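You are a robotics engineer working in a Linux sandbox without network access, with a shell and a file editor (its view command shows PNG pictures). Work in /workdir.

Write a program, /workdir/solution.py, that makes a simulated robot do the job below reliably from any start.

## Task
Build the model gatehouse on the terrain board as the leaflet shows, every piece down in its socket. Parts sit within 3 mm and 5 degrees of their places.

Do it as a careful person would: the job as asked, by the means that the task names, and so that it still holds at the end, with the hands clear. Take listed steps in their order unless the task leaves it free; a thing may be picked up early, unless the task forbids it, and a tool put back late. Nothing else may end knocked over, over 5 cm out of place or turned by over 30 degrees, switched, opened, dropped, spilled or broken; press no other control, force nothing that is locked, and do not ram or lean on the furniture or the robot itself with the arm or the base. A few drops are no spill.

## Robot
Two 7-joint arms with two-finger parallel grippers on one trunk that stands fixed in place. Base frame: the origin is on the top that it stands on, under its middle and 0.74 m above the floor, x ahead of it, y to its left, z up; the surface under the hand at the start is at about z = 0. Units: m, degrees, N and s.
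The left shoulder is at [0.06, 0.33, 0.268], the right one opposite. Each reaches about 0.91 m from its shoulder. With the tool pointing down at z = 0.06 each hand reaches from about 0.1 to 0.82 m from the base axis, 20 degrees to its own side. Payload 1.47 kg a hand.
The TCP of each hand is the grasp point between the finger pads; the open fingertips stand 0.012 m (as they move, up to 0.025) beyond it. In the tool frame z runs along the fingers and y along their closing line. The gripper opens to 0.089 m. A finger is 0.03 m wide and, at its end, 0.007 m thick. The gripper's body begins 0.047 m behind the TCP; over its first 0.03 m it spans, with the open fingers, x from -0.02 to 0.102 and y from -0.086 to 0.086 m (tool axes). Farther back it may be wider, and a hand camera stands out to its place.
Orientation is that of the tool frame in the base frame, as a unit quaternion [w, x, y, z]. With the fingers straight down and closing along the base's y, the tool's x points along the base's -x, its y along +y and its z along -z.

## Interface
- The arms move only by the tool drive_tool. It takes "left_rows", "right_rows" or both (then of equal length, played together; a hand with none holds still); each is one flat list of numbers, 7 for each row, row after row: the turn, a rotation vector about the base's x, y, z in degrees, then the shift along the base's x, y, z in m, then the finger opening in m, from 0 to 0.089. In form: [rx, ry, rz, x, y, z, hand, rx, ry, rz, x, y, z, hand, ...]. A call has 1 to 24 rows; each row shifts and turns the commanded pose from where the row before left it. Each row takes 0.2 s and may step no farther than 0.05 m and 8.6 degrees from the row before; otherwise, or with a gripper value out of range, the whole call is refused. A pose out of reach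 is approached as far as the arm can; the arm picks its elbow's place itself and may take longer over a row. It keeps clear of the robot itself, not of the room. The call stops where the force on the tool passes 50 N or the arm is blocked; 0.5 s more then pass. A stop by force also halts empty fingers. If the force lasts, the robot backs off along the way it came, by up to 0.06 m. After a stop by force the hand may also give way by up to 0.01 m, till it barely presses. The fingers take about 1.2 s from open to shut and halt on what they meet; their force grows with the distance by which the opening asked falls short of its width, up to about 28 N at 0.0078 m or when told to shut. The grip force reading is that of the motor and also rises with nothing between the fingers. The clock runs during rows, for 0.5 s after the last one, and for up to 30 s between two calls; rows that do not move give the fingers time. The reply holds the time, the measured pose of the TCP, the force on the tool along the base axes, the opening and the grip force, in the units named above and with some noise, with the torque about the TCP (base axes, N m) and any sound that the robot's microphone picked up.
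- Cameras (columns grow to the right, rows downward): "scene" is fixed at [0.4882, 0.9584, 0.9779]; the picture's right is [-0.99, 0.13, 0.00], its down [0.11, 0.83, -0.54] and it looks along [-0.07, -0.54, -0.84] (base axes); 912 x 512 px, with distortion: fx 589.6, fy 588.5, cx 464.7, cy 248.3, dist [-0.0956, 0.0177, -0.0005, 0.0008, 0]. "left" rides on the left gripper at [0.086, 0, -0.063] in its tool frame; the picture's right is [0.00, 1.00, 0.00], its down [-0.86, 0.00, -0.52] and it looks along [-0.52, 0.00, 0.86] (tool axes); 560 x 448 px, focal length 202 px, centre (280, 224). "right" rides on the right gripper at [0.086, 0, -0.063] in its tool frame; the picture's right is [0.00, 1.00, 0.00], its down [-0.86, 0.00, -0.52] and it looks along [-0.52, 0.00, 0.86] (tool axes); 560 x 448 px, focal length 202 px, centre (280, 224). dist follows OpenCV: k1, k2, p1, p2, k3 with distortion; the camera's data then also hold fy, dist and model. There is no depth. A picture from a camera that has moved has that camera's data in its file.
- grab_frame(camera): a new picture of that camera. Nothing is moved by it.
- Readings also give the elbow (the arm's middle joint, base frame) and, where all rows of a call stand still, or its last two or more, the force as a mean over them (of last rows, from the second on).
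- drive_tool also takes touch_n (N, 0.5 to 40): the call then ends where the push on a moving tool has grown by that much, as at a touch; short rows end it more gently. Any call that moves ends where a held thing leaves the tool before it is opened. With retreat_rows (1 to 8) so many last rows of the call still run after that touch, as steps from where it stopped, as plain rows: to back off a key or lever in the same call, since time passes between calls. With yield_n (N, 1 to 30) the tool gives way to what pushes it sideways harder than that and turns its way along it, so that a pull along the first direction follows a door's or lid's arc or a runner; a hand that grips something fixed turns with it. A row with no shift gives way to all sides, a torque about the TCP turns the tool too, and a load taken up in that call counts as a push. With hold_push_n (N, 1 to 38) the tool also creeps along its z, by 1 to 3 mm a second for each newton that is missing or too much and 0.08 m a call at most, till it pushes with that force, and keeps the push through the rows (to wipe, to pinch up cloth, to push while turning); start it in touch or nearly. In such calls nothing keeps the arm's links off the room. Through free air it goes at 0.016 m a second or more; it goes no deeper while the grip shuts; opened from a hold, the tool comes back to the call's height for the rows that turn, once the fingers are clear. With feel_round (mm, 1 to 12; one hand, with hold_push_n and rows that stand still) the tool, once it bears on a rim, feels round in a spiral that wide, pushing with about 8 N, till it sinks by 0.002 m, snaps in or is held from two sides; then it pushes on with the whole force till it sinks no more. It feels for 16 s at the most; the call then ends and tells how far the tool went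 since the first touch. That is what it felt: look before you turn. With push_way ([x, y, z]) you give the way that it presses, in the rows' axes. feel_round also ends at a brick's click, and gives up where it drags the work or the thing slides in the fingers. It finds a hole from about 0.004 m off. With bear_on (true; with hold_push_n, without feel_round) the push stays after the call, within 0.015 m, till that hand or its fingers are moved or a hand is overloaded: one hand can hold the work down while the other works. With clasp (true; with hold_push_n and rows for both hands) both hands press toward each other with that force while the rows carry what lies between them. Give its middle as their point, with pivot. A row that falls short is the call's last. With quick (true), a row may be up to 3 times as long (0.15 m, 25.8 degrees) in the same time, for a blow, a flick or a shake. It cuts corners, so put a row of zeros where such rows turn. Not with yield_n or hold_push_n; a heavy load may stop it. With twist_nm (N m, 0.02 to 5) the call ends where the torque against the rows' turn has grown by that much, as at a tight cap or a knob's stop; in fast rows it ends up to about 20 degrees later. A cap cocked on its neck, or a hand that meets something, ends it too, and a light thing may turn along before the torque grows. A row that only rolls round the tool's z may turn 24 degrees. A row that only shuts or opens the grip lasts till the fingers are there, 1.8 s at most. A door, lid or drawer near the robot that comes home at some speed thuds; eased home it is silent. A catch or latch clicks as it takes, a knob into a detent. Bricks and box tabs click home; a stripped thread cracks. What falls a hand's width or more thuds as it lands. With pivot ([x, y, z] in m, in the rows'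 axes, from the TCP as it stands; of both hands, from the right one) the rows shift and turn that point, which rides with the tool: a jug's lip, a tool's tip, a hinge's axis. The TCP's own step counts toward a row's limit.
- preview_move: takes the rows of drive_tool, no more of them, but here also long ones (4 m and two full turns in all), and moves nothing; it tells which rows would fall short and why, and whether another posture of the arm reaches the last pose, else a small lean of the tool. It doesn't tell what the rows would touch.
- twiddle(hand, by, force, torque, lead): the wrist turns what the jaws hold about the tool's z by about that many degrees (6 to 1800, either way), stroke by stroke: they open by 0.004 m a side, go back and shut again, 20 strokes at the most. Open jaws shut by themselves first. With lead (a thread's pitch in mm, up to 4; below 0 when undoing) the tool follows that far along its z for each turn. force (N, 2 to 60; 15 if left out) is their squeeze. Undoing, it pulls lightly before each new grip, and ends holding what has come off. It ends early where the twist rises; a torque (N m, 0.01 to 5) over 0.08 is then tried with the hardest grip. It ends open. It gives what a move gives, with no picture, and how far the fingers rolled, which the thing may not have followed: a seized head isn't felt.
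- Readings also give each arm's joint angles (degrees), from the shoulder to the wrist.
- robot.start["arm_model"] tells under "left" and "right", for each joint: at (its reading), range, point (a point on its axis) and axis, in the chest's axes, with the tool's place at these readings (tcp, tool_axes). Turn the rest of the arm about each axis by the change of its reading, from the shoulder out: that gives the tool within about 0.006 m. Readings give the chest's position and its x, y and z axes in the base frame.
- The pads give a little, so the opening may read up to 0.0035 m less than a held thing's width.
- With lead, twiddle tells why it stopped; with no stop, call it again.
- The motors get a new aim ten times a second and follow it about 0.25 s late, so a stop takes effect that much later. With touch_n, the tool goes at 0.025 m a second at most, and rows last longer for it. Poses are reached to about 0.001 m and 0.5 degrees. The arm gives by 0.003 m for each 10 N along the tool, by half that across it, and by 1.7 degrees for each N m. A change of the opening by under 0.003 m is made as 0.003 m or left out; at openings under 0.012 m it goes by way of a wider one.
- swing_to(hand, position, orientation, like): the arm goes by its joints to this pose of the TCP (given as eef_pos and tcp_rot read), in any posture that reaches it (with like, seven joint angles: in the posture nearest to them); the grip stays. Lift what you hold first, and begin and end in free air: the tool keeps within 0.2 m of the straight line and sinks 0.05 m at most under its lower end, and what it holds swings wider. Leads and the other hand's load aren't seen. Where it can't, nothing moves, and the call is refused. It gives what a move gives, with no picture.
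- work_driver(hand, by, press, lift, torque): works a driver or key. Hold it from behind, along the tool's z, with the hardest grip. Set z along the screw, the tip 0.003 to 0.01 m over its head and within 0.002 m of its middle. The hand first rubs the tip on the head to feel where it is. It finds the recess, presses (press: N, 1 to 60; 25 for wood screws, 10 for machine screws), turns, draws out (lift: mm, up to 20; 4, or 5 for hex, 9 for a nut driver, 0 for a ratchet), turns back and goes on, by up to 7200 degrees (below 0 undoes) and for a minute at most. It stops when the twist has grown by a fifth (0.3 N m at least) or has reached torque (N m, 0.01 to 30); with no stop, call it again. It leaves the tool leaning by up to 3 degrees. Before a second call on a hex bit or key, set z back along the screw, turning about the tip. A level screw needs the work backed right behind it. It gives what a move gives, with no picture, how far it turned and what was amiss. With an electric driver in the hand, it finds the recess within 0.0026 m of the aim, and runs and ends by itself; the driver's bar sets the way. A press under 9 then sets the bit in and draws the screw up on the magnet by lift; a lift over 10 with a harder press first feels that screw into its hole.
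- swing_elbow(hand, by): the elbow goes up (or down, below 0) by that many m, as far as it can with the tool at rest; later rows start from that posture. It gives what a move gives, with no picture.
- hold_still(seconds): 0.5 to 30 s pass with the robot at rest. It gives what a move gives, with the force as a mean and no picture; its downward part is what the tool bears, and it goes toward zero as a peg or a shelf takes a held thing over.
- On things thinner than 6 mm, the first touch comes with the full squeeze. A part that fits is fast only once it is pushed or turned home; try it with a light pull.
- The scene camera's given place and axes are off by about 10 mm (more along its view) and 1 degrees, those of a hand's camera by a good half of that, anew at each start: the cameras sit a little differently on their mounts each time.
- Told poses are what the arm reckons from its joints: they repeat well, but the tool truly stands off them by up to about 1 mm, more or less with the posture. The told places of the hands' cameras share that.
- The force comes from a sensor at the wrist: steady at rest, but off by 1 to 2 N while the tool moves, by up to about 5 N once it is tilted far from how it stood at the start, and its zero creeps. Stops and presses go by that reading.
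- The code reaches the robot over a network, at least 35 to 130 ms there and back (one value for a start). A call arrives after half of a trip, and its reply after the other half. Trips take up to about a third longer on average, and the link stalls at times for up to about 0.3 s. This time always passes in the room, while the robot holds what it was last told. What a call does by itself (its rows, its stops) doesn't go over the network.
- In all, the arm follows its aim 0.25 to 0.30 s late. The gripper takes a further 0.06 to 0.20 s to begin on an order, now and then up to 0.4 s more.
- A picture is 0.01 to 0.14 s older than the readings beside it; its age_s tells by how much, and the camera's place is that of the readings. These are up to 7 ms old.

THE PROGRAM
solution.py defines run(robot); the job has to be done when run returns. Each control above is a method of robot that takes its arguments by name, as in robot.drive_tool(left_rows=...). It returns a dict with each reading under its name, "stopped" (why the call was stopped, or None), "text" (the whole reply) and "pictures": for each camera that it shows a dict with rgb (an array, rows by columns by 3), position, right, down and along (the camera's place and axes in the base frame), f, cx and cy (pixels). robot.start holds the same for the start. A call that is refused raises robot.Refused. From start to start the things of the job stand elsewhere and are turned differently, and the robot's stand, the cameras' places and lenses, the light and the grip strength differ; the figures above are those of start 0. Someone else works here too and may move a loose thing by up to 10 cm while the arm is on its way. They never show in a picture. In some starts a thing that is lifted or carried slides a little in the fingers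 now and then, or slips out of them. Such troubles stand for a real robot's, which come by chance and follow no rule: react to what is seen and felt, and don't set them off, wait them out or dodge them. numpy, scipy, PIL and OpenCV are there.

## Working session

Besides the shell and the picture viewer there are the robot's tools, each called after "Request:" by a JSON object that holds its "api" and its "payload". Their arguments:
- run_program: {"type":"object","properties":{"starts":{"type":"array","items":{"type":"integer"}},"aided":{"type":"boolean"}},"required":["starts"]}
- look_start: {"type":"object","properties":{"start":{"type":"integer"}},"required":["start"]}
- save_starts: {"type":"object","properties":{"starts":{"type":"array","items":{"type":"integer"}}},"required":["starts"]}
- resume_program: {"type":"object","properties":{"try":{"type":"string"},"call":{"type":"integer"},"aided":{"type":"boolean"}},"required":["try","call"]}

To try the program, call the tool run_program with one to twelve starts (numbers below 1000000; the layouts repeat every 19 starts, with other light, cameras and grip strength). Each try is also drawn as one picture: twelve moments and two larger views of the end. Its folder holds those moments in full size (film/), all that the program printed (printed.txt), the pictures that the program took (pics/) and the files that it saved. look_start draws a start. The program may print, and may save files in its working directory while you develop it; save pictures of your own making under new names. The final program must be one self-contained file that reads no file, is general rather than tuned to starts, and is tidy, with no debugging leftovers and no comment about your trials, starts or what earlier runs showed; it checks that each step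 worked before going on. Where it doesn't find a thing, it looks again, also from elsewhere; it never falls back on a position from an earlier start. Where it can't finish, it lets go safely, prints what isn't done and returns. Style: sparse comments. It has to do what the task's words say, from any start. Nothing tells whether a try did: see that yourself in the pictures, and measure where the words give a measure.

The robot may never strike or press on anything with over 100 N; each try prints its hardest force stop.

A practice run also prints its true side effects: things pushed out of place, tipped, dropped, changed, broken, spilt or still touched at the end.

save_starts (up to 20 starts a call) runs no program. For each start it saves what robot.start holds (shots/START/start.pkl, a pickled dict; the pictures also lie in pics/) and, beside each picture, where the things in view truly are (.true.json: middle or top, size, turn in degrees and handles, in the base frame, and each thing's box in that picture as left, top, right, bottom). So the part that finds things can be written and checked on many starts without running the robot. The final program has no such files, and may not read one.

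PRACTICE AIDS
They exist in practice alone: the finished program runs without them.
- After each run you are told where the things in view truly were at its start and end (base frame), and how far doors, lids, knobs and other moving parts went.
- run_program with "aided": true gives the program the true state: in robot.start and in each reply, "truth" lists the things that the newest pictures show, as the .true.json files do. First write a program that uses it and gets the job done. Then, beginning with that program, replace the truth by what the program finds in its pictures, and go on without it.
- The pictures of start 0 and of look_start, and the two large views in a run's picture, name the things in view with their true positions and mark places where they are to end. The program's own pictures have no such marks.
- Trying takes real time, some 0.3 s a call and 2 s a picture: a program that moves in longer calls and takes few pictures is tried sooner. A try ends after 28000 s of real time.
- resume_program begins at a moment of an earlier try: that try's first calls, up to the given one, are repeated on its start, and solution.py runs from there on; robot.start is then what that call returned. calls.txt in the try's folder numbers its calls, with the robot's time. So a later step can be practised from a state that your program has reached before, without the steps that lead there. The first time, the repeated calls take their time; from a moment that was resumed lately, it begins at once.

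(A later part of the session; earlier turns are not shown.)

```bash
cd /workdir && cat src/a_head.py src/b_arm.py src/c_kit.py
```

```text
"""Builds the model gatehouse: looks the table over, then picks, places and checks piece by piece."""
import itertools
from collections import Counter, namedtuple
from contextlib import suppress
from functools import cached_property, lru_cache

import cv2
import numpy as np
from scipy import ndimage
from scipy.optimize import least_squares
from scipy.sparse.csgraph import dijkstra
from scipy.spatial import ConvexHull
from scipy.spatial.transform import Rotation

HANDS = ('left', 'right')
OTHER = {'left': 'right', 'right': 'left'}
MM = 0.001
DEG = np.pi / 180
UP = np.array([0.0, 0.0, 1.0])
TOOL_DOWN = np.diag([-1.0, 1.0, -1.0])
WIDE_OPEN = 0.089


class Trouble(Exception):
    """A step did not go as planned."""


class Stuck(Exception):
    """The work cannot go on."""


# ---------------------------------------------------------------- geometry

def rot(axis, angle):
    angle = np.asarray(angle, float)
    i, j = (axis + 1) % 3, (axis + 2) % 3
    R = np.zeros(angle.shape + (3, 3))
    R[..., axis, axis] = 1
    R[..., i, i] = R[..., j, j] = np.cos(angle)
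    R[..., j, i] = np.sin(angle)
    R[..., i, j] = -R[..., j, i]
    return R


def pose(p=(0, 0, 0), R=np.eye(3)):
    p, R = np.asarray(p, float), np.asarray(R, float)
    T = np.zeros(np.broadcast_shapes(p.shape[:-1], R.shape[:-2]) + (4, 4))
    T[..., :3, :3], T[..., :3, 3], T[..., 3, 3] = R, p, 1
    return T


def inverse(T):
    return np.linalg.inv(T)


def apply(T, points):
    return points @ T[:3, :3].T + T[:3, 3]


def raised(T, by):
    return pose((0, 0, by)) @ T


def backed(T, by):
    return T @ pose((0, 0, -by))


def twist(step):
    return pose(step[3:], Rotation.from_rotvec(step[:3]).as_matrix())


def turn_between(A, B):
    return Rotation.from_matrix(B[..., :3, :3] @ np.swapaxes(A[..., :3, :3], -1, -2)).as_rotvec()


def apart(A, B):
    return length(A[:3, 3] - B[:3, 3]), length(turn_between(A, B))


def between(A, B, share):
    return pose(A[:3, 3] + share * (B - A)[:3, 3], Rotation.from_rotvec(share * turn_between(A, B)).as_matrix() @ A[:3, :3])


def level(T):
    """The pose with its tilt taken out."""
    return pose(T[:3, 3], rot(2, np.arctan2(T[1, 0] - T[0, 1], T[0, 0] + T[1, 1])))


def wrap(angle):
    return (angle + np.pi) % (2 * np.pi) - np.pi


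def length(v):
    return np.sqrt(np.einsum('...i,...i', v, v))


def unit(v):
    return v / np.maximum(length(v), 1e-12)[..., None]


def grid(xs, ys, z=0.0):
    return np.stack(np.broadcast_arrays(*np.meshgrid(xs, ys, indexing='ij'), z), -1)


def outside(offset, half):
    """Signed distance from a box, given the offset from its middle."""
    out = np.abs(offset) - half
    return length(np.maximum(out, 0)) + np.minimum(out.max(-1), 0)


class Solid:
    """Boxes with rounded edges; a box of no size is a ball. The first axis of frames lists alternatives."""

    def __init__(self, frames, halves, pads=0.0):
        self.frames = frames if frames.ndim == 4 else frames[None]
        count = self.frames.shape[1]
        self.halves, self.pads = np.broadcast_to(halves, (count, 3)), np.broadcast_to(pads, count)

    @classmethod
    def boxes(cls, lo, hi, pad=0.0):
        lo, hi = np.atleast_2d(lo, hi)
        return cls(pose((lo + hi) / 2), np.abs(hi - lo) / 2, pad)

    @classmethod
    def rounded(cls, rows):
        """From rows of two opposite corners and the radius of the edges, in mm."""
        lo, hi, pad = np.hsplit(np.array(rows) * MM, [3, 6])
        return cls.boxes(lo + pad, hi - pad, pad[:, 0])

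    @classmethod
    def rod(cls, a, b, radius):
        return cls(pose(np.linspace(a, b, int(length(np.subtract(a, b)) / radius) + 2)), 0.0, radius)

    @classmethod
    def join(cls, solids):
        count, = np.broadcast_shapes(*(len(s.frames) for s in solids))
        return cls(np.concatenate([np.broadcast_to(s.frames, (count,) + s.frames.shape[1:]) for s in solids], 1),
                   np.vstack([s.halves for s in solids]), np.hstack([s.pads for s in solids]))

    def __add__(self, other):
        return Solid.join([self, other])

    def at(self, T):
        return Solid(T[..., None, :, :] @ self.frames, self.halves, self.pads)

    def grown(self, by):
        return Solid(self.frames, self.halves, self.pads + by)

    def gap(self, other, enough=0.03):
        """Least distance to the other solid for each alternative, never overrated and capped at enough."""
        count, = np.broadcast_shapes(len(self.frames), len(other.frames))
        if len(self.frames) > 300:
            return np.hstack([Solid(frames, self.halves, self.pads).gap(other, enough)
                              for frames in np.array_split(self.frames, count // 200 + 1)])
        here, there = self.frames[..., :3, 3], other.frames[..., :3, 3]
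        square = (here ** 2).sum(-1)[:, :, None] + (there ** 2).sum(-1)[:, None] - 2 * here @ there.swapaxes(1, 2)
        span = (length(self.halves) + self.pads)[:, None] + length(other.halves) + other.pads + enough
        n, i, j = np.nonzero(square < span ** 2)
        A, B = self.frames[n % len(self.frames), i], other.frames[n % len(other.frames), j]
        a, b, pads, way = self.halves[i], other.halves[j], self.pads[i] + other.pads[j], B[:, :3, 3] - A[:, :3, 3]
        in_a, in_b = (np.einsum('nk,nkl->nl', way, F[:, :3, :3]) for F in (A, B))
        gap = np.maximum(outside(in_a, a) - length(b), outside(in_b, b) - length(a))
        k = np.flatnonzero((gap - pads < enough) & a.any(1) & b.any(1))
        R = A[k, :3, :3].swapaxes(1, 2) @ B[k, :3, :3]
        own, theirs = np.broadcast_to(np.eye(3), R.shape), R.swapaxes(1, 2)
        axes = unit(np.hstack([own, theirs, np.cross(own[:, :, None], theirs[:, None]).reshape(-1, 9, 3) + 1e-9]))
        split = np.abs(axes @ in_a[k, :, None]) - np.abs(axes) @ a[k, :, None] - np.abs(axes @ R) @ b[k, :, None]
        gap[k] = np.maximum(gap[k], split.max(1)[:, 0])
        least = np.full(count, enough)
        np.minimum.at(least, n, gap - pads)
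        return least


# ---------------------------------------------------------------- the robot's body

SHOULDER = {'left': np.array([0.06, 0.33, 0.268]), 'right': np.array([0.06, -0.33, 0.268])}
JOINT_SIGN = {'left': np.array([-1, 1, -1, 1, -1, 1, -1]), 'right': np.ones(7)}
LIMITS = np.radians([[-172, -113, -172, 35, -172, -92, -172], [172, 115, 172, 176, 172, 175, 172]])
UPPER = np.array([0.0525, 0, 0.293])
FORE = np.array([-0.0775, 0, 0.3425])
WRIST = np.array([-0.076, 0, 0.247])
CAMERA = np.array([0.086, 0, -0.063])
OWN_BERTH, OTHER_BERTH = 0.01, 0.035

# Rods of the left arm, link by link: two ends and a radius in mm. The right arm mirrors them.
RODS = [[((0, 0, 0), (0, -50, 0), 53)],
        [((0, -80, 0), (0, -80, 110), 46), ((0, -40, 110), (0, 0, 110), 50), ((0, 0, 150), (0, 0, 190), 47)],
        [((10, 0, 220), (52, 0, 293), 48)],
        [((0, 35, 0), (0, 70, 0), 46), ((-25, 70, 25), (-77, 70, 70), 43), ((-77, 35, 70), (-77, 0, 70), 45),
         ((-77, 0, 110), (-77, 0, 160), 43)],
        [((0, 0, -160), (0, 70, -90), 30), ((0, 70, -60), (0, 60, 0), 33)],
        [((0, 35, 0), (0, 0, 0), 42), ((-38, 0, 0), (-76, 0, 0), 43), ((-76, 0, 40), (-76, 0, 70), 41)]]
LINKS = {hand: [Solid.join([Solid.rod(np.multiply(a, flip) * MM, np.multiply(b, flip) * MM, r * MM) for a, b, r in link])
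                for link in RODS] for hand, flip in zip(HANDS, ((1, 1, 1), (1, -1, 1)))}
STANDS = {hand: (Solid.rod((0, 0, -0.24), (0, 0, -0.04), 0.051)
                 + Solid.rounded([(-100, -25, -268, 0, 25, -200, 0)])
                 + Solid.rod((0, 0, -0.275), (0, 0, -0.27), 0.064)).at(pose(SHOULDER[hand])) for hand in HANDS}
COLUMNS = Solid.join(STANDS.values()).grown(OWN_BERTH)
MAST = (Solid.rod((0, 0, 0), (0, 0, 0.01), 0.055) + Solid.rod((0, 0, 0.05), (-0.18, 0, 0.9), 0.03)
        + Solid.rounded([(-115, -25, 60, 65, 25, 110, 0), (-250, -100, 820, -30, 100, 1000, 0)]))
PALM = Solid.rounded([(-22, -52, -80, 28, 52, -46, 5), (-29, -51, -120, 33, 51, -62, 15), (-35, -50, -165, 37, 50, -68, 24),
                      (-39, -46, -200, 39, 46, -88, 37), (-12, -54, -174, 12, 54, -148, 4), (-56, -16, -118, -30, 16, -82, 0)])
CAMERA_BODY = Solid.rounded([(70, -15, -100, 112, 15, -56, 3), (30, -9, -130, 90, 9, -88, 3)])
FINGER = Solid.rounded([(-15, 0, -9, 15, 7, 0, 0), (-15, 0, -45, 15, 14, -9, 0), (-13, 0, -78, 13, 28, -40, 0),
                        (-9, 20, -95, 9, 50, -52, 0)])


def tip_reach(opening):
    return np.sqrt(0.05 ** 2 - (opening / 2 - 0.0105) ** 2) - 0.0248


def fingers(opening):
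    one = FINGER.at(pose(np.stack([0 * opening, opening / 2, tip_reach(opening)], -1)))
    return one + one.at(pose(R=rot(2, np.pi)))


def gripper(opening):
    return Solid.join([PALM, CAMERA_BODY, fingers(opening)])


def outward(hand, tool):
    return unit((tool[..., :3, 3] - SHOULDER[hand]) * [1, 1, 0])


def link_frames(hand, q):
    offsets = (SHOULDER[hand], (0, 0, 0), (0, 0, 0), UPPER, FORE, (0, 0, 0), WRIST)
    frames, T = [], np.eye(4)
    for i, offset in enumerate(offsets):
        T = T @ pose(offset, rot(1 if i % 2 else 2, q[..., i] + (np.pi if i == 6 else 0)))
        frames.append(T)
    return frames


def link_solids(hand, frames):
    return [link.at(T) for link, T in zip(LINKS[hand], frames)]


def postures(hand, T):
    """Joint solutions for a tool pose, swept over the last joint."""
    R, reach = T[:3, :3], T[:3, 3] - SHOULDER[hand]
    side = R.T @ np.cross(UP, reach)
    q7 = np.tile(wrap(np.arctan2(side[0], side[1]) + np.arange(0, 360, 5) * DEG), 2)
    branch = np.repeat([1, -1], len(q7) // 2)
    R6 = R @ rot(2, -q7 - np.pi)
    wrist = reach - R6 @ WRIST
    a, b = length(UPPER), length(FORE)
    bend = ((wrist ** 2).sum(1) - a * a - b * b) / (2 * a * b)
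    q4 = np.arccos(np.clip(bend, -1, 1)) + np.arctan2(UPPER[0], UPPER[2]) - np.arctan2(FORE[0], FORE[2])
    local, wrist, y6 = unit(FORE + rot(1, -q4) @ UPPER), unit(wrist), R6[..., 1]
    along = (wrist * y6).sum(1)
    u = unit(y6 - along[:, None] * wrist)
    lean = -local[:, 2] * along / (local[:, 0] * np.sqrt(np.maximum(1 - along ** 2, 0)) + 1e-12)
    across = branch * np.sqrt(np.maximum(1 - lean ** 2, 0))
    z4 = local[:, 2:] * wrist + local[:, :1] * (lean[:, None] * u + across[:, None] * np.cross(wrist, u))
    x4 = unit(wrist - local[:, 2:] * z4) * np.sign(local[:, :1])
    R4 = np.stack([x4, np.cross(z4, x4), z4], -1)
    R3, Rw = R4 @ rot(1, -q4), R4.swapaxes(1, 2) @ R6
    q = np.stack([np.arctan2(R3[:, 1, 2], R3[:, 0, 2]), np.arccos(np.clip(R3[:, 2, 2], -1, 1)),
                  np.arctan2(R3[:, 2, 1], -R3[:, 2, 0]), q4, np.arctan2(-Rw[:, 0, 1], Rw[:, 1, 1]),
                  np.arctan2(-Rw[:, 2, 0], Rw[:, 2, 2]), q7], 1)[(np.abs(bend) < 1) & (np.abs(lean) <= 1)]
    q = np.vstack([q, wrap(q * [1, -1, 1, 1, 1, 1, 1] + [np.pi, 0, np.pi, 0, 0, 0, 0])])
    return q[within_limits(q)]


def within_limits(q):
    return ((q > LIMITS[0]) & (q < LIMITS[1])).all(-1)


def follow(hand, q, T):
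    """Where the postures q end up when the tool is led to T, and which of them get there."""
    for _ in range(7):
        frames = link_frames(hand, q)
        tool = frames[-1]
        miss = np.hstack([T[..., :3, 3] - tool[:, :3, 3], turn_between(tool, T)])
        arrived = length(miss) < 0.5 * MM
        if arrived.all():
            break
        axes = np.stack([F[:, :3, 1 if i % 2 else 2] for i, F in enumerate(frames)], 1)
        levers = np.stack([tool[:, :3, 3] - F[:, :3, 3] for F in frames], 1)
        J = np.concatenate([np.cross(axes, levers), axes], 2)
        step = (J @ np.linalg.solve(J.swapaxes(1, 2) @ J + 1e-5 * np.eye(6), miss[..., None]))[..., 0]
        q = q + step / np.maximum(np.abs(step).max(1, keepdims=True) / 0.3, 1)
    return q, arrived & within_limits(q)


def strain(q):
    """Zero for an arm with its elbow up and all joints well within their range."""
    room = np.minimum(q - LIMITS[0], LIMITS[1] - q) / (18 * DEG)
    return (0.6 * q[..., 2] ** 2 + 0.6 * q[..., 4] ** 2 + (np.maximum(1 - room, 0) ** 2).sum(-1)
            + 0.5 * np.maximum(1 - np.abs(q[..., 5]) / (20 * DEG), 0))


def arm_gap(hand, frames, tool, world):
    """Clearance of the links from the world, and of the forearm and the tool from the arm's own root."""
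    links = link_solids(hand, frames)
    root = Solid.join([STANDS[hand]] + links[:2])
    return np.minimum(Solid.join(links).gap(world), Solid.join(links[4:] + [tool]).gap(root, 0.03 + OWN_BERTH) - OWN_BERTH)


# ---------------------------------------------------------------- the kit (sizes in mm)

def box(sx, sy, z0, z1, colour, x=0, y=0):
    return [(x - sx / 2, y - sy / 2, z0, x + sx / 2, y + sy / 2, z1, colour)]


def foot(sx, sy, top, colour, x=0, chamfer=1.2):
    return box(sx - 2 * chamfer, sy - 2 * chamfer, 0, chamfer, colour, x) + box(sx, sy, chamfer, top, colour, x)


def pierced(boxes, holes):
    """The boxes with upright holes (width, depth, x, y) cut through them."""
    for sx, sy, x, y in holes:
        rest = []
        for x0, y0, z0, x1, y1, z1, colour in boxes:
            a, b = np.clip([x - sx / 2, x + sx / 2], x0, x1)
            c, d = np.clip([y - sy / 2, y + sy / 2], y0, y1)
            around = [(x0, y0, a, y1), (b, y0, x1, y1), (a, y0, b, c), (a, d, b, y1)]
            rest += [(p, q, z0, r, s, z1, colour) for p, q, r, s in (around if a < b and c < d else [(x0, y0, x1, y1)])
                     if p < r and q < s]
        boxes = rest
    return boxes


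class Shape:
    """A thing made of boxes that stands on z = 0 and looks the same in so many turns about z."""

    def __init__(self, name, solid, paint=(), turns=2):
        self.name = name
        self.turns = pose(R=rot(2, np.arange(turns) * 2 * np.pi / turns))
        boxes = list(solid) + list(paint)
        self.lo, self.hi = (np.array([b[k:k + 3] for b in boxes], float) * MM for k in (0, 3))
        self.colours = np.array([list(COLOURS).index(b[6]) for b in boxes])
        self.body_colours = np.unique(self.colours[:len(solid)])
        lo, hi = self.lo[:len(solid)], self.hi[:len(solid)]
        self.solid, self.bounds = Solid.boxes(lo, hi), Solid.boxes(lo.min(0), hi.max(0))
        self.size, self.middle = hi.max(0) - lo.min(0), (lo.min(0) + hi.max(0)) / 2
        self.radius = length(self.size) / 2
        self.corners = np.array([c for ends in zip(lo, hi) for c in itertools.product(*zip(*ends))])
        share = (hi - lo).prod(1) / (hi - lo).prod(1).sum()
        self.balance = share @ (lo + hi) / 2
        random = np.random.default_rng(0)
        k = random.choice(len(lo), 200 if self.radius > 0.1 else 60, p=share)
        self.inner = lo[k] + (hi - lo)[k] * random.uniform(0.07, 0.93, (len(k), 3))

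    @cached_property
    def edges(self):
        """Points along the outer edges, shuffled, and the edges' directions there."""
        points, axes, eye = [], [], np.eye(3)
        for (lo, hi), axis in itertools.product(zip(self.lo, self.hi), range(3)):
            count = round((hi - lo)[axis] / max(2 * MM, self.radius / 50))
            spans = list(zip(lo, hi))
            spans[axis] = lo[axis] + (np.arange(count) + 0.5) / max(count, 1) * (hi - lo)[axis]
            points += itertools.product(*spans)
            axes += [axis] * (4 * count)
        points, axes = np.array(points), np.array(axes)
        beside = [points + (a * eye[axes - 1] + b * eye[axes - 2]) * 0.04 * MM for a in (-1, 1) for b in (-1, 1)]
        filled = sum(((p[:, None] >= self.lo) & (p[:, None] <= self.hi)).all(2).any(1) for p in beside)
        sharp = np.random.default_rng(0).permutation(np.flatnonzero(filled == 1))
        return points[sharp], eye[axes[sharp]]

    @cached_property
    def rests(self):
        """The ways it can lie steadily on a flat top, upright first, each with its middle over the origin."""
        faces, downs = ConvexHull(self.corners).equations, []
        heights = -faces @ np.r_[self.balance, 1]
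        for k in np.argsort(heights - (faces[:, 2] < -0.999)):
            down = faces[k, :3]
            ring = self.balance + heights[k] * (down + 0.11 * np.cross(down, np.vstack([np.eye(3), -np.eye(3)])))
            steady = (ring @ faces[:, :3].T + faces[:, 3]).max() < 1e-6
            if steady and all((self.turns[:, :3, :3] @ down @ other).max() < np.cos(12 * DEG) for other in downs):
                downs.append(down)
        tips = [pose(R=Rotation.align_vectors([-UP], [down])[0].as_matrix()) for down in downs]
        return [pose((*-apply(T, self.middle)[:2], -apply(T, self.corners)[:, 2].min())) @ T for T in tips]

    def cast(self, origin, rays):
        """How far along each ray it is first hit, and on which box."""
        scale = (1 / np.where(np.abs(rays) < 1e-9, 1e-9, rays)).T.astype(np.float32)
        a, b = (scale[:, :, None] * (ends - origin).T[:, None].astype(np.float32) for ends in (self.lo, self.hi))
        enter, leave = np.minimum(a, b).max(0), np.maximum(a, b).min(0)
        enter[(enter > leave) | (enter < 0)] = np.inf
        return enter.min(1), enter.argmin(1)


class Thing:
    def __init__(self, shape, T):
        self.shape, self.T = shape, T

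    @property
    def middle(self):
        return apply(self.T, self.shape.middle)

    @property
    def bounds(self):
        return self.shape.bounds.at(self.T)

    def off(self, T):
        """Distance and angle from a pose, whichever way round it stands."""
        return min((apart(self.T, T @ turn) for turn in self.shape.turns), key=lambda off: off[1])


def storey(colour, top, windows):
    solid = (foot(40, 40, 7, colour) + box(52, 52, 7, top - 7, colour)
             + pierced(box(52, 52, top - 7, top, colour), [(41.2, 41.2, 0, 0)]))
    paint = [b for at, wide, z0, z1 in windows
             for b in box(wide, 52.3, z0, z1, 'black', x=at) + box(52.3, wide, z0, z1, 'black', y=at)]
    return Shape(f'{colour} storey', solid, paint, turns=4)


# Brightness, redness and yellowness (logarithms, against the table top), each with its spread.
COLOURS = {'wood': ((-0.05, 0, 0), (0.3, 0.05, 0.09)), 'beige': ((-0.28, 0.015, 0.02), (0.37, 0.045, 0.08)),
           'grey': ((-0.52, -0.14, -0.3), (0.4, 0.04, 0.07)), 'red': ((-0.85, 0.62, -0.14), (0.4, 0.13, 0.11)),
           'brown': ((-0.9, 0.17, 0.02), (0.36, 0.055, 0.14)), 'tan': ((-0.68, 0.14, 0.06), (0.36, 0.05, 0.11)),
           'yellow': ((-0.45, 0.08, 0.58), (0.4, 0.08, 0.22)), 'blue': ((-0.45, -0.44, -0.53), (0.4, 0.16, 0.16)),
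           'black': ((-1.28, -0.06, -0.18), (0.4, 0.08, 0.14)), 'green': ((-0.48, -0.35, 0.18), (0.4, 0.1, 0.2)),
           'sand': ((-0.22, -0.01, -0.06), (0.32, 0.05, 0.09)), 'white': ((0.05, -0.16, -0.29), (0.35, 0.06, 0.09))}

GREY = storey('grey', 57, [(0, 3, 18, 41)])
BEIGE = storey('beige', 47, [(-10, 6.5, 17.5, 33), (10, 6.5, 17.5, 33)])
BATTLEMENT = Shape('battlement', foot(40, 40, 7, 'grey') + box(57, 57, 7, 9, 'grey')
                   + pierced(box(57, 57, 9, 20, 'grey'), [(15.2, 15.2, 0, 0)])
                   + pierced(box(57, 57, 20, 29, 'grey'), [(47, 47, 0, 0), (10.5, 57, -11.25, 0), (10.5, 57, 11.25, 0),
                                                           (57, 10.5, 0, -11.25), (57, 10.5, 0, 11.25)]), turns=4)
ROOF = Shape('roof', foot(40, 40, 7, 'red') + box(57, 57, 7, 18, 'red')
             + [b for i in range(8) for b in box(51.5 - 6.3 * i, 51.5 - 6.3 * i, 18 + 5 * i, 23 + 5 * i, 'red')], turns=4)
WALL = Shape('curtain wall', foot(16, 74, 46, 'grey')
             + [b for y in (-31.5, -10.5, 10.5, 31.5) for b in box(16, 11, 46, 54, 'grey', y=y)])
ARCH = Shape('gate arch', pierced(box(78, 22, 47, 69, 'beige'), [(41.2, 5.2, 0, 0)])
             + [b for s in (-1, 1) for b in box(22.8, 22, 7, 47, 'beige', x=27.6 * s) + foot(14, 16, 7, 'beige', x=30 * s)])
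PORTCULLIS = Shape('portcullis', box(40, 4, 67, 80, 'black')
                   + [b for i in range(5) for b in box(2.7, 4, 0, 67, 'black', x=9.25 * (i - 2))]
                   + [b for i in range(6) for b in box(39.7, 4, 4.9 + 11.1 * i, 7.3 + 11.1 * i, 'black')])
BANNER = Shape('banner', foot(14, 14, 14, 'brown') + box(3.5, 3.5, 14, 78, 'brown') + box(26, 5, 38, 70, 'yellow')
               + box(29.5, 5, 70, 73, 'brown'), box(7.5, 5.3, 38, 70, 'blue'))
CHEST = Shape('chest', foot(34, 22, 22, 'brown', chamfer=2) + box(32.4, 20, 22, 27.3, 'brown'),
              [b for x in (-11, 0, 11) for b in box(2.5, 22.3, 9, 22, 'yellow', x=x) + box(2.5, 20.3, 22, 27.6, 'yellow', x=x)])
BRIDGE = Shape('bridge', foot(40, 64, 5.7, 'brown') + [b for x in (-18, 18) for b in box(4, 64, 5.7, 17, 'brown', x=x)])
BLOCK = Shape('slotted block', box(60, 40, 0, 4, 'tan') + pierced(box(60, 40, 4, 24, 'tan'), [(42, 5, 0, 0)]))
IN_BLOCK = pose((0, 0, 4 * MM))
LEAFLET = Shape('leaflet', box(420, 1, 0, 292, 'white'), turns=1)
LEAFLET_LEAN = pose((0, -0.0965, 0), rot(0, -25 * DEG))
LEAFLET_STAND = Solid.rounded([(-210, 0, 0, 210, 100, 265, 0)]).at(inverse(LEAFLET_LEAN))

BOARD_TOP = 22
SOCKETS = [(35.2, 23.2, 0, 65), (41.2, 65.2, 0, -62)] + [
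    socket for s in (-1, 1) for socket in ((17.2, 75.2, 68 * s, 58), (41.2, 41.2, 68 * s, -10), (15.2, 17.2, 30 * s, -10))]
BOARD = Shape('board', box(254, 214, 0, 14, 'black') + pierced(box(250, 210, 14, BOARD_TOP, 'green'), SOCKETS),
              box(41.2, 65.2, 14, 18, 'blue', y=-62)
              + pierced(box(250, 34, 22, 22.1, 'blue', y=-63) + box(100, 96.5, 22, 22.1, 'sand', y=48.25)
                        + box(36, 105, 22, 22.1, 'sand', y=-52.5), SOCKETS), turns=1)

# The leaflet's steps: each piece, its place on the board (seen from the moat) and how deep it goes in.
Step = namedtuple('Step', 'shape place depth')
STEPS = [Step(shape, pose(np.array(place) * MM), depth * MM) for shape, place, depth in [
    (CHEST, (0, 65, 14), 8), (WALL, (-68, 58, 14), 8), (WALL, (68, 58, 14), 8),
    (ARCH, (0, -10, 15), 7), (PORTCULLIS, (0, -10, 22), 62),
    (GREY, (-68, -10, 15), 7), (GREY, (68, -10, 15), 7), (BEIGE, (-68, -10, 65), 7), (BEIGE, (68, -10, 65), 7),
    (BATTLEMENT, (-68, -10, 105), 7), (BEIGE, (68, -10, 105), 7),
    (BANNER, (-68, -10, 114), 11), (ROOF, (68, -10, 145), 7), (BRIDGE, (0, -62, 18), 4)]]
```

```bash
cd /workdir && cat src/d_vision.py src/e_motion.py
```

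```text
# ---------------------------------------------------------------- seeing

TABLE_RGB = np.array([180.0, 150.0, 104.0])
DIRECTIONS = 8
KERNEL = np.ones((5, 5), np.uint8)
BALL = unit(np.array([p for p in itertools.product((-1.0, 0, 1), repeat=3) if any(p)]))


def tint(rgb):
    r, g, b = np.moveaxis(np.log(rgb + 6.0) - np.log(TABLE_RGB + 6), -1, 0)
    return np.stack([(r + g + b) / 3, r - g, g - b], -1)


def likeness_table():
    tints = tint(np.stack(np.meshgrid(*[np.arange(2, 256, 4)] * 3, indexing='ij'), -1).reshape(-1, 3))
    grain = 0.012 * np.exp(-tints[:, :1])
    miss = [(((tints - mean) / np.hypot(spread, grain)) ** 2).sum(1) for mean, spread in COLOURS.values()]
    return (1 / (1 + (np.array(miss) / 7) ** 3)).astype(np.float32)


LIKENESS = likeness_table()


def camera_pose(picture):
    axes = np.transpose([picture[k] for k in ('right', 'down', 'along')])
    return pose(picture['position'], Rotation.from_matrix(axes).as_matrix())


class Camera:
    def __init__(self):
        self.fix, self.slack = np.eye(4), 0.007
        self.wood = TABLE_RGB


class View:
    """One picture of a hand's camera, free of colour cast, with the robot masked out."""

    def __init__(self, picture, camera, tool, own, robot):
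        self.camera, self.told, self.tool = camera, camera_pose(picture), tool
        self.focal, self.centre = picture['f'], np.array([picture['cx'], picture['cy']]) - 0.5
        rgb = picture['rgb']
        self.depth = self.depth_of(robot, rgb.shape[:2])
        self.depth = np.where(np.isinf(self.depth_of(own.at(tool), rgb.shape[:2])), self.depth, self.finger_depth())
        self.depth[:3] = self.depth[-3:] = self.depth[:, :3] = self.depth[:, -3:] = 0
        self.free = np.isinf(self.depth)
        rgb = cv2.GaussianBlur(rgb.astype(np.float32), (0, 0), 0.6)
        pixels = rgb[self.free][::7]
        bright, red, yellow = tint(pixels).T
        wood = (bright > -0.7) & (np.abs(red) < 0.15) & (np.abs(yellow - 0.05) < 0.2)
        if wood.sum() > 2000:
            camera.wood = np.median(pixels[wood], 0)
        self.rgb = rgb * (TABLE_RGB / camera.wood).astype(np.float32)
        self.codes = (np.clip(self.rgb, 0, 255).astype(np.int32) >> 2) @ np.array([4096, 64, 1], np.int32)

    @property
    def T(self):
        return self.told @ self.camera.fix

    def depth_of(self, robot, size):
        """How far each pixel sees before the robot may be in the way."""
        depth = np.full(size, np.inf, np.float32)
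        hulls = [apply(F, np.sign(BALL) * half + BALL * pad * 1.1)
                 for F, half, pad in zip(inverse(self.T) @ robot.frames[0], robot.halves, robot.pads)]
        for points in sorted(hulls, key=lambda points: -points[:, 2].min()):
            if points[:, 2].max() > 0.01:
                uv = points[:, :2] / np.maximum(points[:, 2:], 0.01) * self.focal + self.centre
                cv2.fillConvexPoly(depth, cv2.convexHull(uv.round().astype(np.int32)), max(points[:, 2].min(), 0))
        return np.where(cv2.erode(np.isinf(depth).astype(np.uint8), KERNEL), np.inf, cv2.erode(depth, KERNEL))

    def finger_depth(self):
        """For each row, how far it is to the side of the fingers that faces the camera."""
        x, _, z = (inverse(self.tool) @ self.T)[:3]
        slopes = (np.arange(len(self.depth))[:, None] - self.centre[1]) / self.focal
        depth = (x[3] - 0.016) / np.maximum(-x[2] - slopes * x[1], 0.1)
        return (depth * (z[3] + depth * (z[2] + slopes * z[1]) > -0.038)).astype(np.float32)

    def project(self, points):
        T = self.T
        seen = (points - T[:3, 3]) @ T[:3, :3]
        return np.where(seen[..., 2:] > 0.01, seen[..., :2] / np.maximum(seen[..., 2:], 0.01) * self.focal + self.centre, -9)

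    def pixel(self, points):
        """Row and column of each point, and whether it lies in the picture and before the robot."""
        uv, T = np.clip(self.project(points) + 0.5, 0, np.subtract(self.free.shape[::-1], 1)).astype(np.int32), self.T
        pixel = uv[..., 1], uv[..., 0]
        return pixel, np.abs(points @ T[:3, 2] - T[:3, 3] @ T[:3, 2]) < self.depth[pixel]

    def shows(self, points, things=()):
        seen, eye = self.pixel(points)[1], self.T[:3, 3]
        rays = points - eye
        for thing in things:
            k = np.flatnonzero(seen & (length(np.cross(unit(rays), thing.middle - eye)) < thing.shape.radius))
            if len(k):
                hit = thing.shape.cast(apply(inverse(thing.T), eye), rays[k] @ thing.T[:3, :3])[0]
                seen[k] = hit > 1 - 0.5 * MM / length(rays[k])
        return seen

    def like(self, colour):
        return LIKENESS[list(COLOURS).index(colour)][self.codes]

    def normals(self, points, tangents):
        along = unit(self.project(points + tangents * 1e-4) - self.project(points))
        return along[:, ::-1] * [-1, 1]

    @cached_property
    def edge_maps(self):
        """For each direction, how clear an edge across it runs near each pixel."""
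        level = cv2.blur(self.rgb.mean(2), (5, 5)) + 25
        gx, gy = (cv2.Sobel(self.rgb, -1, *d) / (8 * level[..., None]) for d in ((1, 0), (0, 1)))
        a, b = (cv2.GaussianBlur(m.mean(2), (0, 0), 0.7) for m in (gx * gx - gy * gy, 2 * gx * gy))
        power = np.hypot(a, b) + 1e-9
        maps = []
        for angle in np.arange(DIRECTIONS) * 2 * np.pi / DIRECTIONS:
            aligned = np.maximum(a * np.cos(angle) + b * np.sin(angle), 0) / power
            clear = cv2.GaussianBlur((power / (power + 0.025 ** 2) * aligned ** 3).astype(np.float32), (0, 0), 0.8)
            maps.append((clear * 255).astype(np.uint8))
        return np.array(maps)

    @cached_property
    def clutter(self):
        """How unlike the bare table each pixel is, by its colour or by the edges round it."""
        edges = cv2.GaussianBlur(np.where(self.free, self.edge_maps.max(0), 0).astype(np.float32), (0, 0), 3) / 255
        return np.maximum(1 - self.like('wood'), np.clip(4 * edges - 0.4, 0, 1))

    def nearest_edges(self, uv, normals, reach):
        """Offset along each normal to the clearest edge within reach pixels, and its contrast."""
        steps = np.arange(-reach - 1.5, reach + 1.6, 0.5)
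        line = uv[:, None] + steps[:, None] * normals[:, None]
        profile = sum(cv2.remap(self.rgb, (line + side * normals[:, None, ::-1] * [-1, 1]).astype(np.float32), None,
                                cv2.INTER_CUBIC, borderMode=cv2.BORDER_REPLICATE) for side in (-1, 0, 1)) / 3
        slope = length(profile[:, 2:] - profile[:, :-2]) / (1.7 * (profile.mean((1, 2))[:, None] + 25))
        before, at, after, steps = slope[:, :-2], slope[:, 1:-1], slope[:, 2:], steps[2:-2]
        worth = np.sqrt(at) * ((at > before) & (at >= after)) * np.exp(-(steps / reach) ** 2)
        k = np.arange(len(uv)), worth.argmax(1)
        fraction = (before[k] - after[k]) / np.minimum(2 * (before[k] - 2 * at[k] + after[k]), -1e-9)
        return steps[k[1]] + 0.5 * np.clip(fraction, -1, 1), np.where(worth[k] > 0, at[k], 0)


def visible_edges(view, thing, others=(), limit=None):
    points, tangents = (a[:limit] for a in thing.shape.edges)
    points, tangents = apply(thing.T, points), tangents @ thing.T[:3, :3].T
    seen = view.shows(points, [thing, *others])
    seen &= np.abs((unit(points - view.T[:3, 3]) * tangents).sum(1)) < 0.97
    return points[seen], tangents[seen]


def visible_faces(eye, thing):
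    eye = apply(inverse(thing.T), eye)
    rays = thing.shape.inner - eye
    hit, k = thing.shape.cast(eye, rays)
    return apply(thing.T, eye + rays * np.minimum(hit, 1)[:, None]), thing.shape.colours[k]


def share_seen(view, thing, others):
    return view.shows(visible_faces(view.T[:3, 3], thing)[0], others).mean()


def best_views(views, point, things=(), count=4):
    """The nearest views that show the surroundings of a point."""
    probes = point + BALL * [0.025, 0.025, 0.005]
    views = sorted(views, key=lambda view: length(view.T[:3, 3] - point))
    return list(itertools.islice((view for view in views if view.shows(probes, things).mean() > 0.7), count))


def search(shape, starts, offsets, views, others=()):
    """Tries each start pose at each offset; gives the best pose of each start, the likeliest first."""
    found = []
    for T in starts:
        thing, score = Thing(shape, T), np.zeros(len(offsets))
        for view in views:
            points, tangents = visible_edges(view, thing, others, 450 if shape.radius > 0.1 else 200)
            if len(points):
                normals = view.normals(points, tangents)
                way = np.round(np.arctan2(normals[:, 1], normals[:, 0]) / np.pi * DIRECTIONS).astype(int) % DIRECTIONS
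                pixel, seen = view.pixel(points + offsets[:, None])
                score += np.where(seen, view.edge_maps[(way, *pixel)], 60).sum(1) / (255 * (len(points) + 3))
            points, colours = visible_faces(view.T[:3, 3], thing)
            pixel, seen = view.pixel(points + offsets[:, None])
            seen &= view.shows(points, others) if others else True
            score += 0.7 * np.where(seen, LIKENESS[colours, view.codes[pixel]], 0.3).mean(1)
        found.append((score.max() / len(views), pose(offsets[score.argmax()]) @ T))
    return sorted(found, key=lambda f: -f[0])


def spun(rest, point, span=2 * np.pi, step=10 * DEG):
    return pose(point, rot(2, np.arange(0, span - 1e-6, step))) @ rest


def patch(span, step):
    steps = np.arange(-span, span + 1e-6, step)
    return grid(steps, steps).reshape(-1, 3)


def cube(span, step):
    return (patch(span, step)[:, None] + np.outer(np.arange(-span, span + 1e-6, step), UP)).reshape(-1, 3)


def align(things, views, others, pivot, spread, reaches=(5, 3, 2, 1.5)):
    """The motion that lays the things' edges on those in the views.

    spread is how far they may be off: degrees about and mm along the axes of the pivot."""
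    spread = np.multiply(spread, [DEG] * 3 + [MM] * 3)
    edges = [[np.vstack(a) for a in zip(*(visible_edges(view, t, [o for o in (*things, *others) if o is not t])
                                          for t in things))] for view in views]
    total = np.zeros(6)
    for reach in reaches:
        motion, rows = pivot @ twist(total) @ inverse(pivot), [np.zeros((0, 8))]
        for view, (points, tangents) in zip(views, edges):
            if len(points):
                points = apply(motion, points)
                uv, normals = view.project(points), view.normals(points, tangents @ motion[:3, :3].T)
                offset, contrast = view.nearest_edges(uv, normals, reach)
                pull = np.stack([((view.project(points + axis * 1e-5) - uv) * normals).sum(1) * 1e5
                                 for axis in pivot[:3, :3].T], 1)
                rows.append(np.column_stack([np.cross(apply(inverse(pivot), points), pull), pull, offset,
                                             contrast ** 2 / (contrast ** 2 + 0.03 ** 2)]))
        rows = np.vstack(rows)
        J, offset, trust, step = rows[:, :6] * spread, rows[:, 6], rows[:, 7], np.zeros(6)
        for tolerance in reach * np.array([1, 0.6, 0.4, 0.3, 0.3]):
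            weight = trust / (1 + ((offset - J @ step) / tolerance) ** 2) ** 2 / tolerance ** 2 / 8
            step = np.linalg.solve((J.T * weight) @ J + np.eye(6), (J.T * weight) @ offset - total / (spread + 1e-12))
        total += step * spread
    return pivot @ twist(total) @ inverse(pivot)


def settle(thing, views, others, spread=(0, 0, 10, 8, 8, 0), reaches=(5, 3, 2, 1.5)):
    """The thing where the views show it, by default shifted and turned on its level."""
    return Thing(thing.shape, align([thing], views, others, pose(thing.middle), spread, reaches) @ thing.T)


def evidence(thing, views, others=()):
    """How well the views bear a thing out, from 0 to 1, by its edges and its colours."""
    edge, colour = [np.zeros(12)], [np.zeros(2)]
    for view in views:
        points, tangents = visible_edges(view, thing, others)
        if len(points):
            offset, contrast = view.nearest_edges(view.project(points), view.normals(points, tangents), 2)
            pixel = view.focal / length(thing.middle - view.T[:3, 3]) * MM
            edge.append(contrast ** 2 / (contrast ** 2 + 0.02 ** 2) / (1 + (offset / np.hypot(0.7, 0.6 * pixel)) ** 4))
        points, colours = visible_faces(view.T[:3, 3], thing)
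        colour.append(LIKENESS[colours, view.codes[view.pixel(points)[0]]][view.shows(points, others)])
    return np.hstack(edge).mean(), np.hstack(colour).mean()


def coverage(fits, view, others):
    """For each fit, how much it covers of what the rival fits show to have the thing's colour."""
    outlines = [ConvexHull(view.project(apply(fit.T, fit.shape.corners))).equations for fit in fits]
    missed = []
    for fit in fits:
        points, colours = visible_faces(view.T[:3, 3], fit)
        like = LIKENESS[colours, view.codes[view.pixel(points)[0]]] * view.shows(points, others)
        missed.append([np.mean(like * ((view.project(points) @ sides[:, :2].T + sides[:, 2]).max(1) > 2)) for sides in outlines])
    return 1 - np.max(missed, 0)


def peaks(heat, spacing, floor, count):
    """Cells that top their surroundings, the highest first."""
    tops = np.argwhere((heat == ndimage.maximum_filter(heat, spacing)) & (heat > floor))
    return [tuple(cell) for cell in tops[np.argsort(-heat[tuple(tops.T)])][:count]]


def on_plane(views, cells, measure, things=(), reach=1.3):
    """Mean of a measure of each view over the cells, nearer views counting more, and the weight behind it."""
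    total, weight = np.zeros(cells.shape[:-1]), np.zeros(cells.shape[:-1])
    for view in views:
        distance = length(cells - view.T[:3, 3])
        near = distance < reach
        pixel = view.pixel(cells[near])[0]
        share = view.shows(cells[near], things) * view.free[pixel] * (view.focal / distance[near] / 600) ** 2
        total[near] += share * measure(view)[pixel]
        weight[near] += share
    return total / (weight + 1e-9), weight


# ---------------------------------------------------------------- moving

MARGIN = 0.016
LEVERS = np.array([0.6, 0.6, 0.4, 0.55, 0.3, 0.3, 0.13])
FOLDED = np.radians([[-20, 0, 115, 0, 85], [10, 0, 95, 0, 75]])


class Refusal(Trouble):
    """The robot would not make a move."""


class Dropped(Trouble):
    def __init__(self, piece):
        super().__init__(f'the {piece.shape.name} slipped out of the fingers')
        self.piece = piece


class Arms:
    """Moves the two arms, one at a time, and knows what they hold."""

    def __init__(self, robot):
        self.robot, self.state = robot, robot.start
        self.cameras = {hand: Camera() for hand in HANDS}
        self.asked = dict.fromkeys(HANDS, WIDE_OPEN)
        self.held = dict.fromkeys(HANDS)
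        self.grasped, self.knocks = 0.0, 0
        self.aimed = {hand: self.tool(hand) for hand in HANDS}
        self.trails = {hand: [self.joints(hand)] for hand in HANDS}
        self.random = np.random.default_rng(0)

    def tool(self, hand):
        return pose(self.state[hand + '_eef_pos'], Rotation.from_quat(np.roll(self.state[hand + '_tcp_rot'], -1)).as_matrix())

    def joints(self, hand):
        return np.radians(self.state[hand + '_joint angles']) * JOINT_SIGN[hand]

    def opening(self, hand):
        return np.array(self.state[hand + '_grip_width'])

    def force(self, hand):
        return np.array(self.state[hand + '_contact_force'])

    def loaded_gripper(self, hand):
        solid = gripper(self.opening(hand))
        return solid + self.held[hand].bounds if self.held[hand] else solid

    def body(self, hand, q=None):
        frames = link_frames(hand, self.joints(hand) if q is None else q)
        return Solid.join([STANDS[hand], *link_solids(hand, frames), self.loaded_gripper(hand).at(frames[-1])])

    def view(self, hand, picture=None):
        picture = picture or self.robot.grab_frame(camera=hand)['pictures'][hand]
        camera, own = self.cameras[hand], PALM + fingers(self.opening(hand))
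        robot = Solid.join([MAST, self.body(OTHER[hand]), STANDS[hand], *link_solids(hand, link_frames(hand, self.joints(hand))[:2])])
        return View(picture, camera, self.tool(hand), own.grown(camera.slack), robot)

    def call(self, control, **arguments):
        try:
            self.state = getattr(self.robot, control)(**arguments)
        except self.robot.Refused as refusal:
            raise Refusal(f'the robot refused a move ({refusal})') from None
        stopped = self.state['stopped'] or ''
        for hand, held in self.held.items():
            if held and ('left the tool' in stopped or self.opening(hand) < 0.4 * self.grasped):
                self.held[hand] = None
                raise Dropped(Thing(held.shape, self.tool(hand) @ held.T))
        if 'force' in stopped and 'touch_n' not in arguments:
            self.knocks += 1
            if self.knocks > 3:
                raise Stuck('the arm keeps meeting something')
        return stopped

    def pause(self):
        self.call('hold_still', seconds=0.5)

    def grip(self, hand, opening):
        self.asked[hand] = float(opening)
        self.call('drive_tool', **{hand + '_rows': [0.0] * 6 + [self.asked[hand]]})

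    def feel_round(self, hand):
        self.call('drive_tool', **{hand + '_rows': [0.0] * 7}, hold_push_n=6, feel_round=3, push_way=[0, 0, -1])
        self.aimed[hand] = self.tool(hand)

    def lead(self, hand, goals, step, options):
        start = self.aimed[hand]
        if np.greater(apart(start, self.tool(hand)), (2 * MM, 1.5 * DEG)).any():
            start = self.tool(hand)
        rows = []
        for here, goal in zip((start, *goals), goals):
            turn, shift = np.degrees(turn_between(here, goal)), goal[:3, 3] - here[:3, 3]
            count = int(max(length(shift) / step, length(turn) / 5)) + 1
            rows += [[*map(float, turn / count), *map(float, shift / count), self.asked[hand]]] * count
        for k in range(0, len(rows), 24):
            if stopped := self.call('drive_tool', **{hand + '_rows': sum(rows[k:k + 24], [])}, **options):
                break
        self.aimed[hand] = self.tool(hand) if stopped else between(goals[-1], self.tool(hand), 0.3)
        return stopped

    def drive(self, hand, *goals, step=0.02, **options):
        """Leads the tool straight from goal to goal and tells what stopped it, if anything."""
        stopped = self.lead(hand, goals, step, options)
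        tool = self.tool(hand)
        if not stopped and apart(tool, goals[-1])[0] > 0.01:
            # The robot halts near its own shoulder, but gets by a little farther out.
            out = pose(4 * MM * outward(hand, tool))
            stopped = self.lead(hand, (out @ tool, out @ between(tool, goals[-1], 0.5), goals[-1]), step, options)
        return stopped

    def gaps(self, hand, q, world):
        frames = link_frames(hand, q)
        tool = self.loaded_gripper(hand).at(frames[-1])
        return np.minimum(arm_gap(hand, frames, tool, world) - 0.004, tool.gap(world))

    def route(self, hand, goal, world, allowed=np.isfinite):
        """Postures between which the joints can go straight to the goal, with the tool at allowed points."""
        ends = np.array([self.joints(hand), goal])
        tools, end_gaps = link_frames(hand, ends)[-1], self.gaps(hand, ends, world)

        def clear(a, b):
            q = np.linspace(a, b, int(np.abs(b - a) @ LEVERS / 0.02) + 2)
            eased = end_gaps - MM + 0.05 * np.abs(q[:, None] - ends) @ LEVERS
            return allowed(link_frames(hand, q)[-1][:, :3, 3]).all() and all(
                (self.gaps(hand, q[k::4], world) >= np.minimum(eased[k::4].min(1), MARGIN)).all()
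                for k in (2, 0, 1, 3) if k < len(q))

        if clear(*ends):
            return ends[1:]
        nodes = []
        for way in (UP, UP + outward(hand, tools) / 2):
            q = ends
            for height in (0.03, 0.06, 0.1, 0.16, 0.24):
                q, _ = follow(hand, q, pose(height * way) @ tools)
                nodes += list(q)
        nodes += [np.r_[a, folded, b] for a in ends[:, 0] for b in ends[:, 6] for folded in FOLDED]
        nodes += self.trails[hand][-12:]
        pairs, share = self.random.choice(nodes, (2, 90)), self.random.random((90, 1))
        nodes = np.vstack([nodes, pairs[0] * share + pairs[1] * (1 - share) + self.random.normal(0, 0.3, (90, 7))])
        nodes = np.vstack([ends, nodes[within_limits(nodes) & (self.gaps(hand, nodes, world) > MARGIN)]])
        cost = length((nodes[:, None] - nodes) * LEVERS) + 0.05
        checked = set()
        for _ in range(600):
            before, path = dijkstra(cost, indices=1, return_predecessors=True)[1], [0]
            if before[0] < 0:
                break
            while path[-1] != 1:
                path.append(before[path[-1]])
            for i, j in zip(path, path[1:]):
                if (i, j) not in checked and not clear(nodes[i], nodes[j]):
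                    cost[i, j] = cost[j, i] = 0
                    break
                checked.add((i, j))
            else:
                return nodes[path[1:]]
        raise Trouble('there is no clear way')

    def swing(self, hand, start, goal):
        tools = link_frames(hand, np.linspace(start, goal, 9))[-1]
        way = tools[:, :3, 3]
        bowed = length(way - np.linspace(way[0], way[-1], 9)).max() > 0.08 or way[:, 2].min() < way[[0, -1], 2].min() - 0.02
        stride = np.abs(goal - start).max()
        if not bowed and stride < 120 * DEG:
            with suppress(Refusal):
                stopped = self.call('swing_to', hand=hand, position=way[-1].tolist(),
                                    orientation=np.roll(Rotation.from_matrix(tools[-1, :3, :3]).as_quat(), 1).tolist(),
                                    like=(np.degrees(goal) * JOINT_SIGN[hand]).tolist())
                self.aimed[hand] = between(tools[-1], self.tool(hand), 0.3)
                off = np.subtract(link_frames(hand, goal), link_frames(hand, self.joints(hand)))[:, :3, 3]
                if stopped or length(off).max() > 0.04:
                    raise Trouble('the arm did not get where it should')
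                return
        if stride > 15 * DEG:
            self.swing(hand, start, (start + goal) / 2)
            self.swing(hand, (start + goal) / 2, goal)
        elif self.drive(hand, *tools[2::2]) or apart(self.tool(hand), tools[-1])[0] > 0.04:
            raise Trouble('the hand did not get where it should')

    def go(self, hand, route):
        for q in route:
            self.swing(hand, self.joints(hand), q)
            self.trails[hand].append(q)
```

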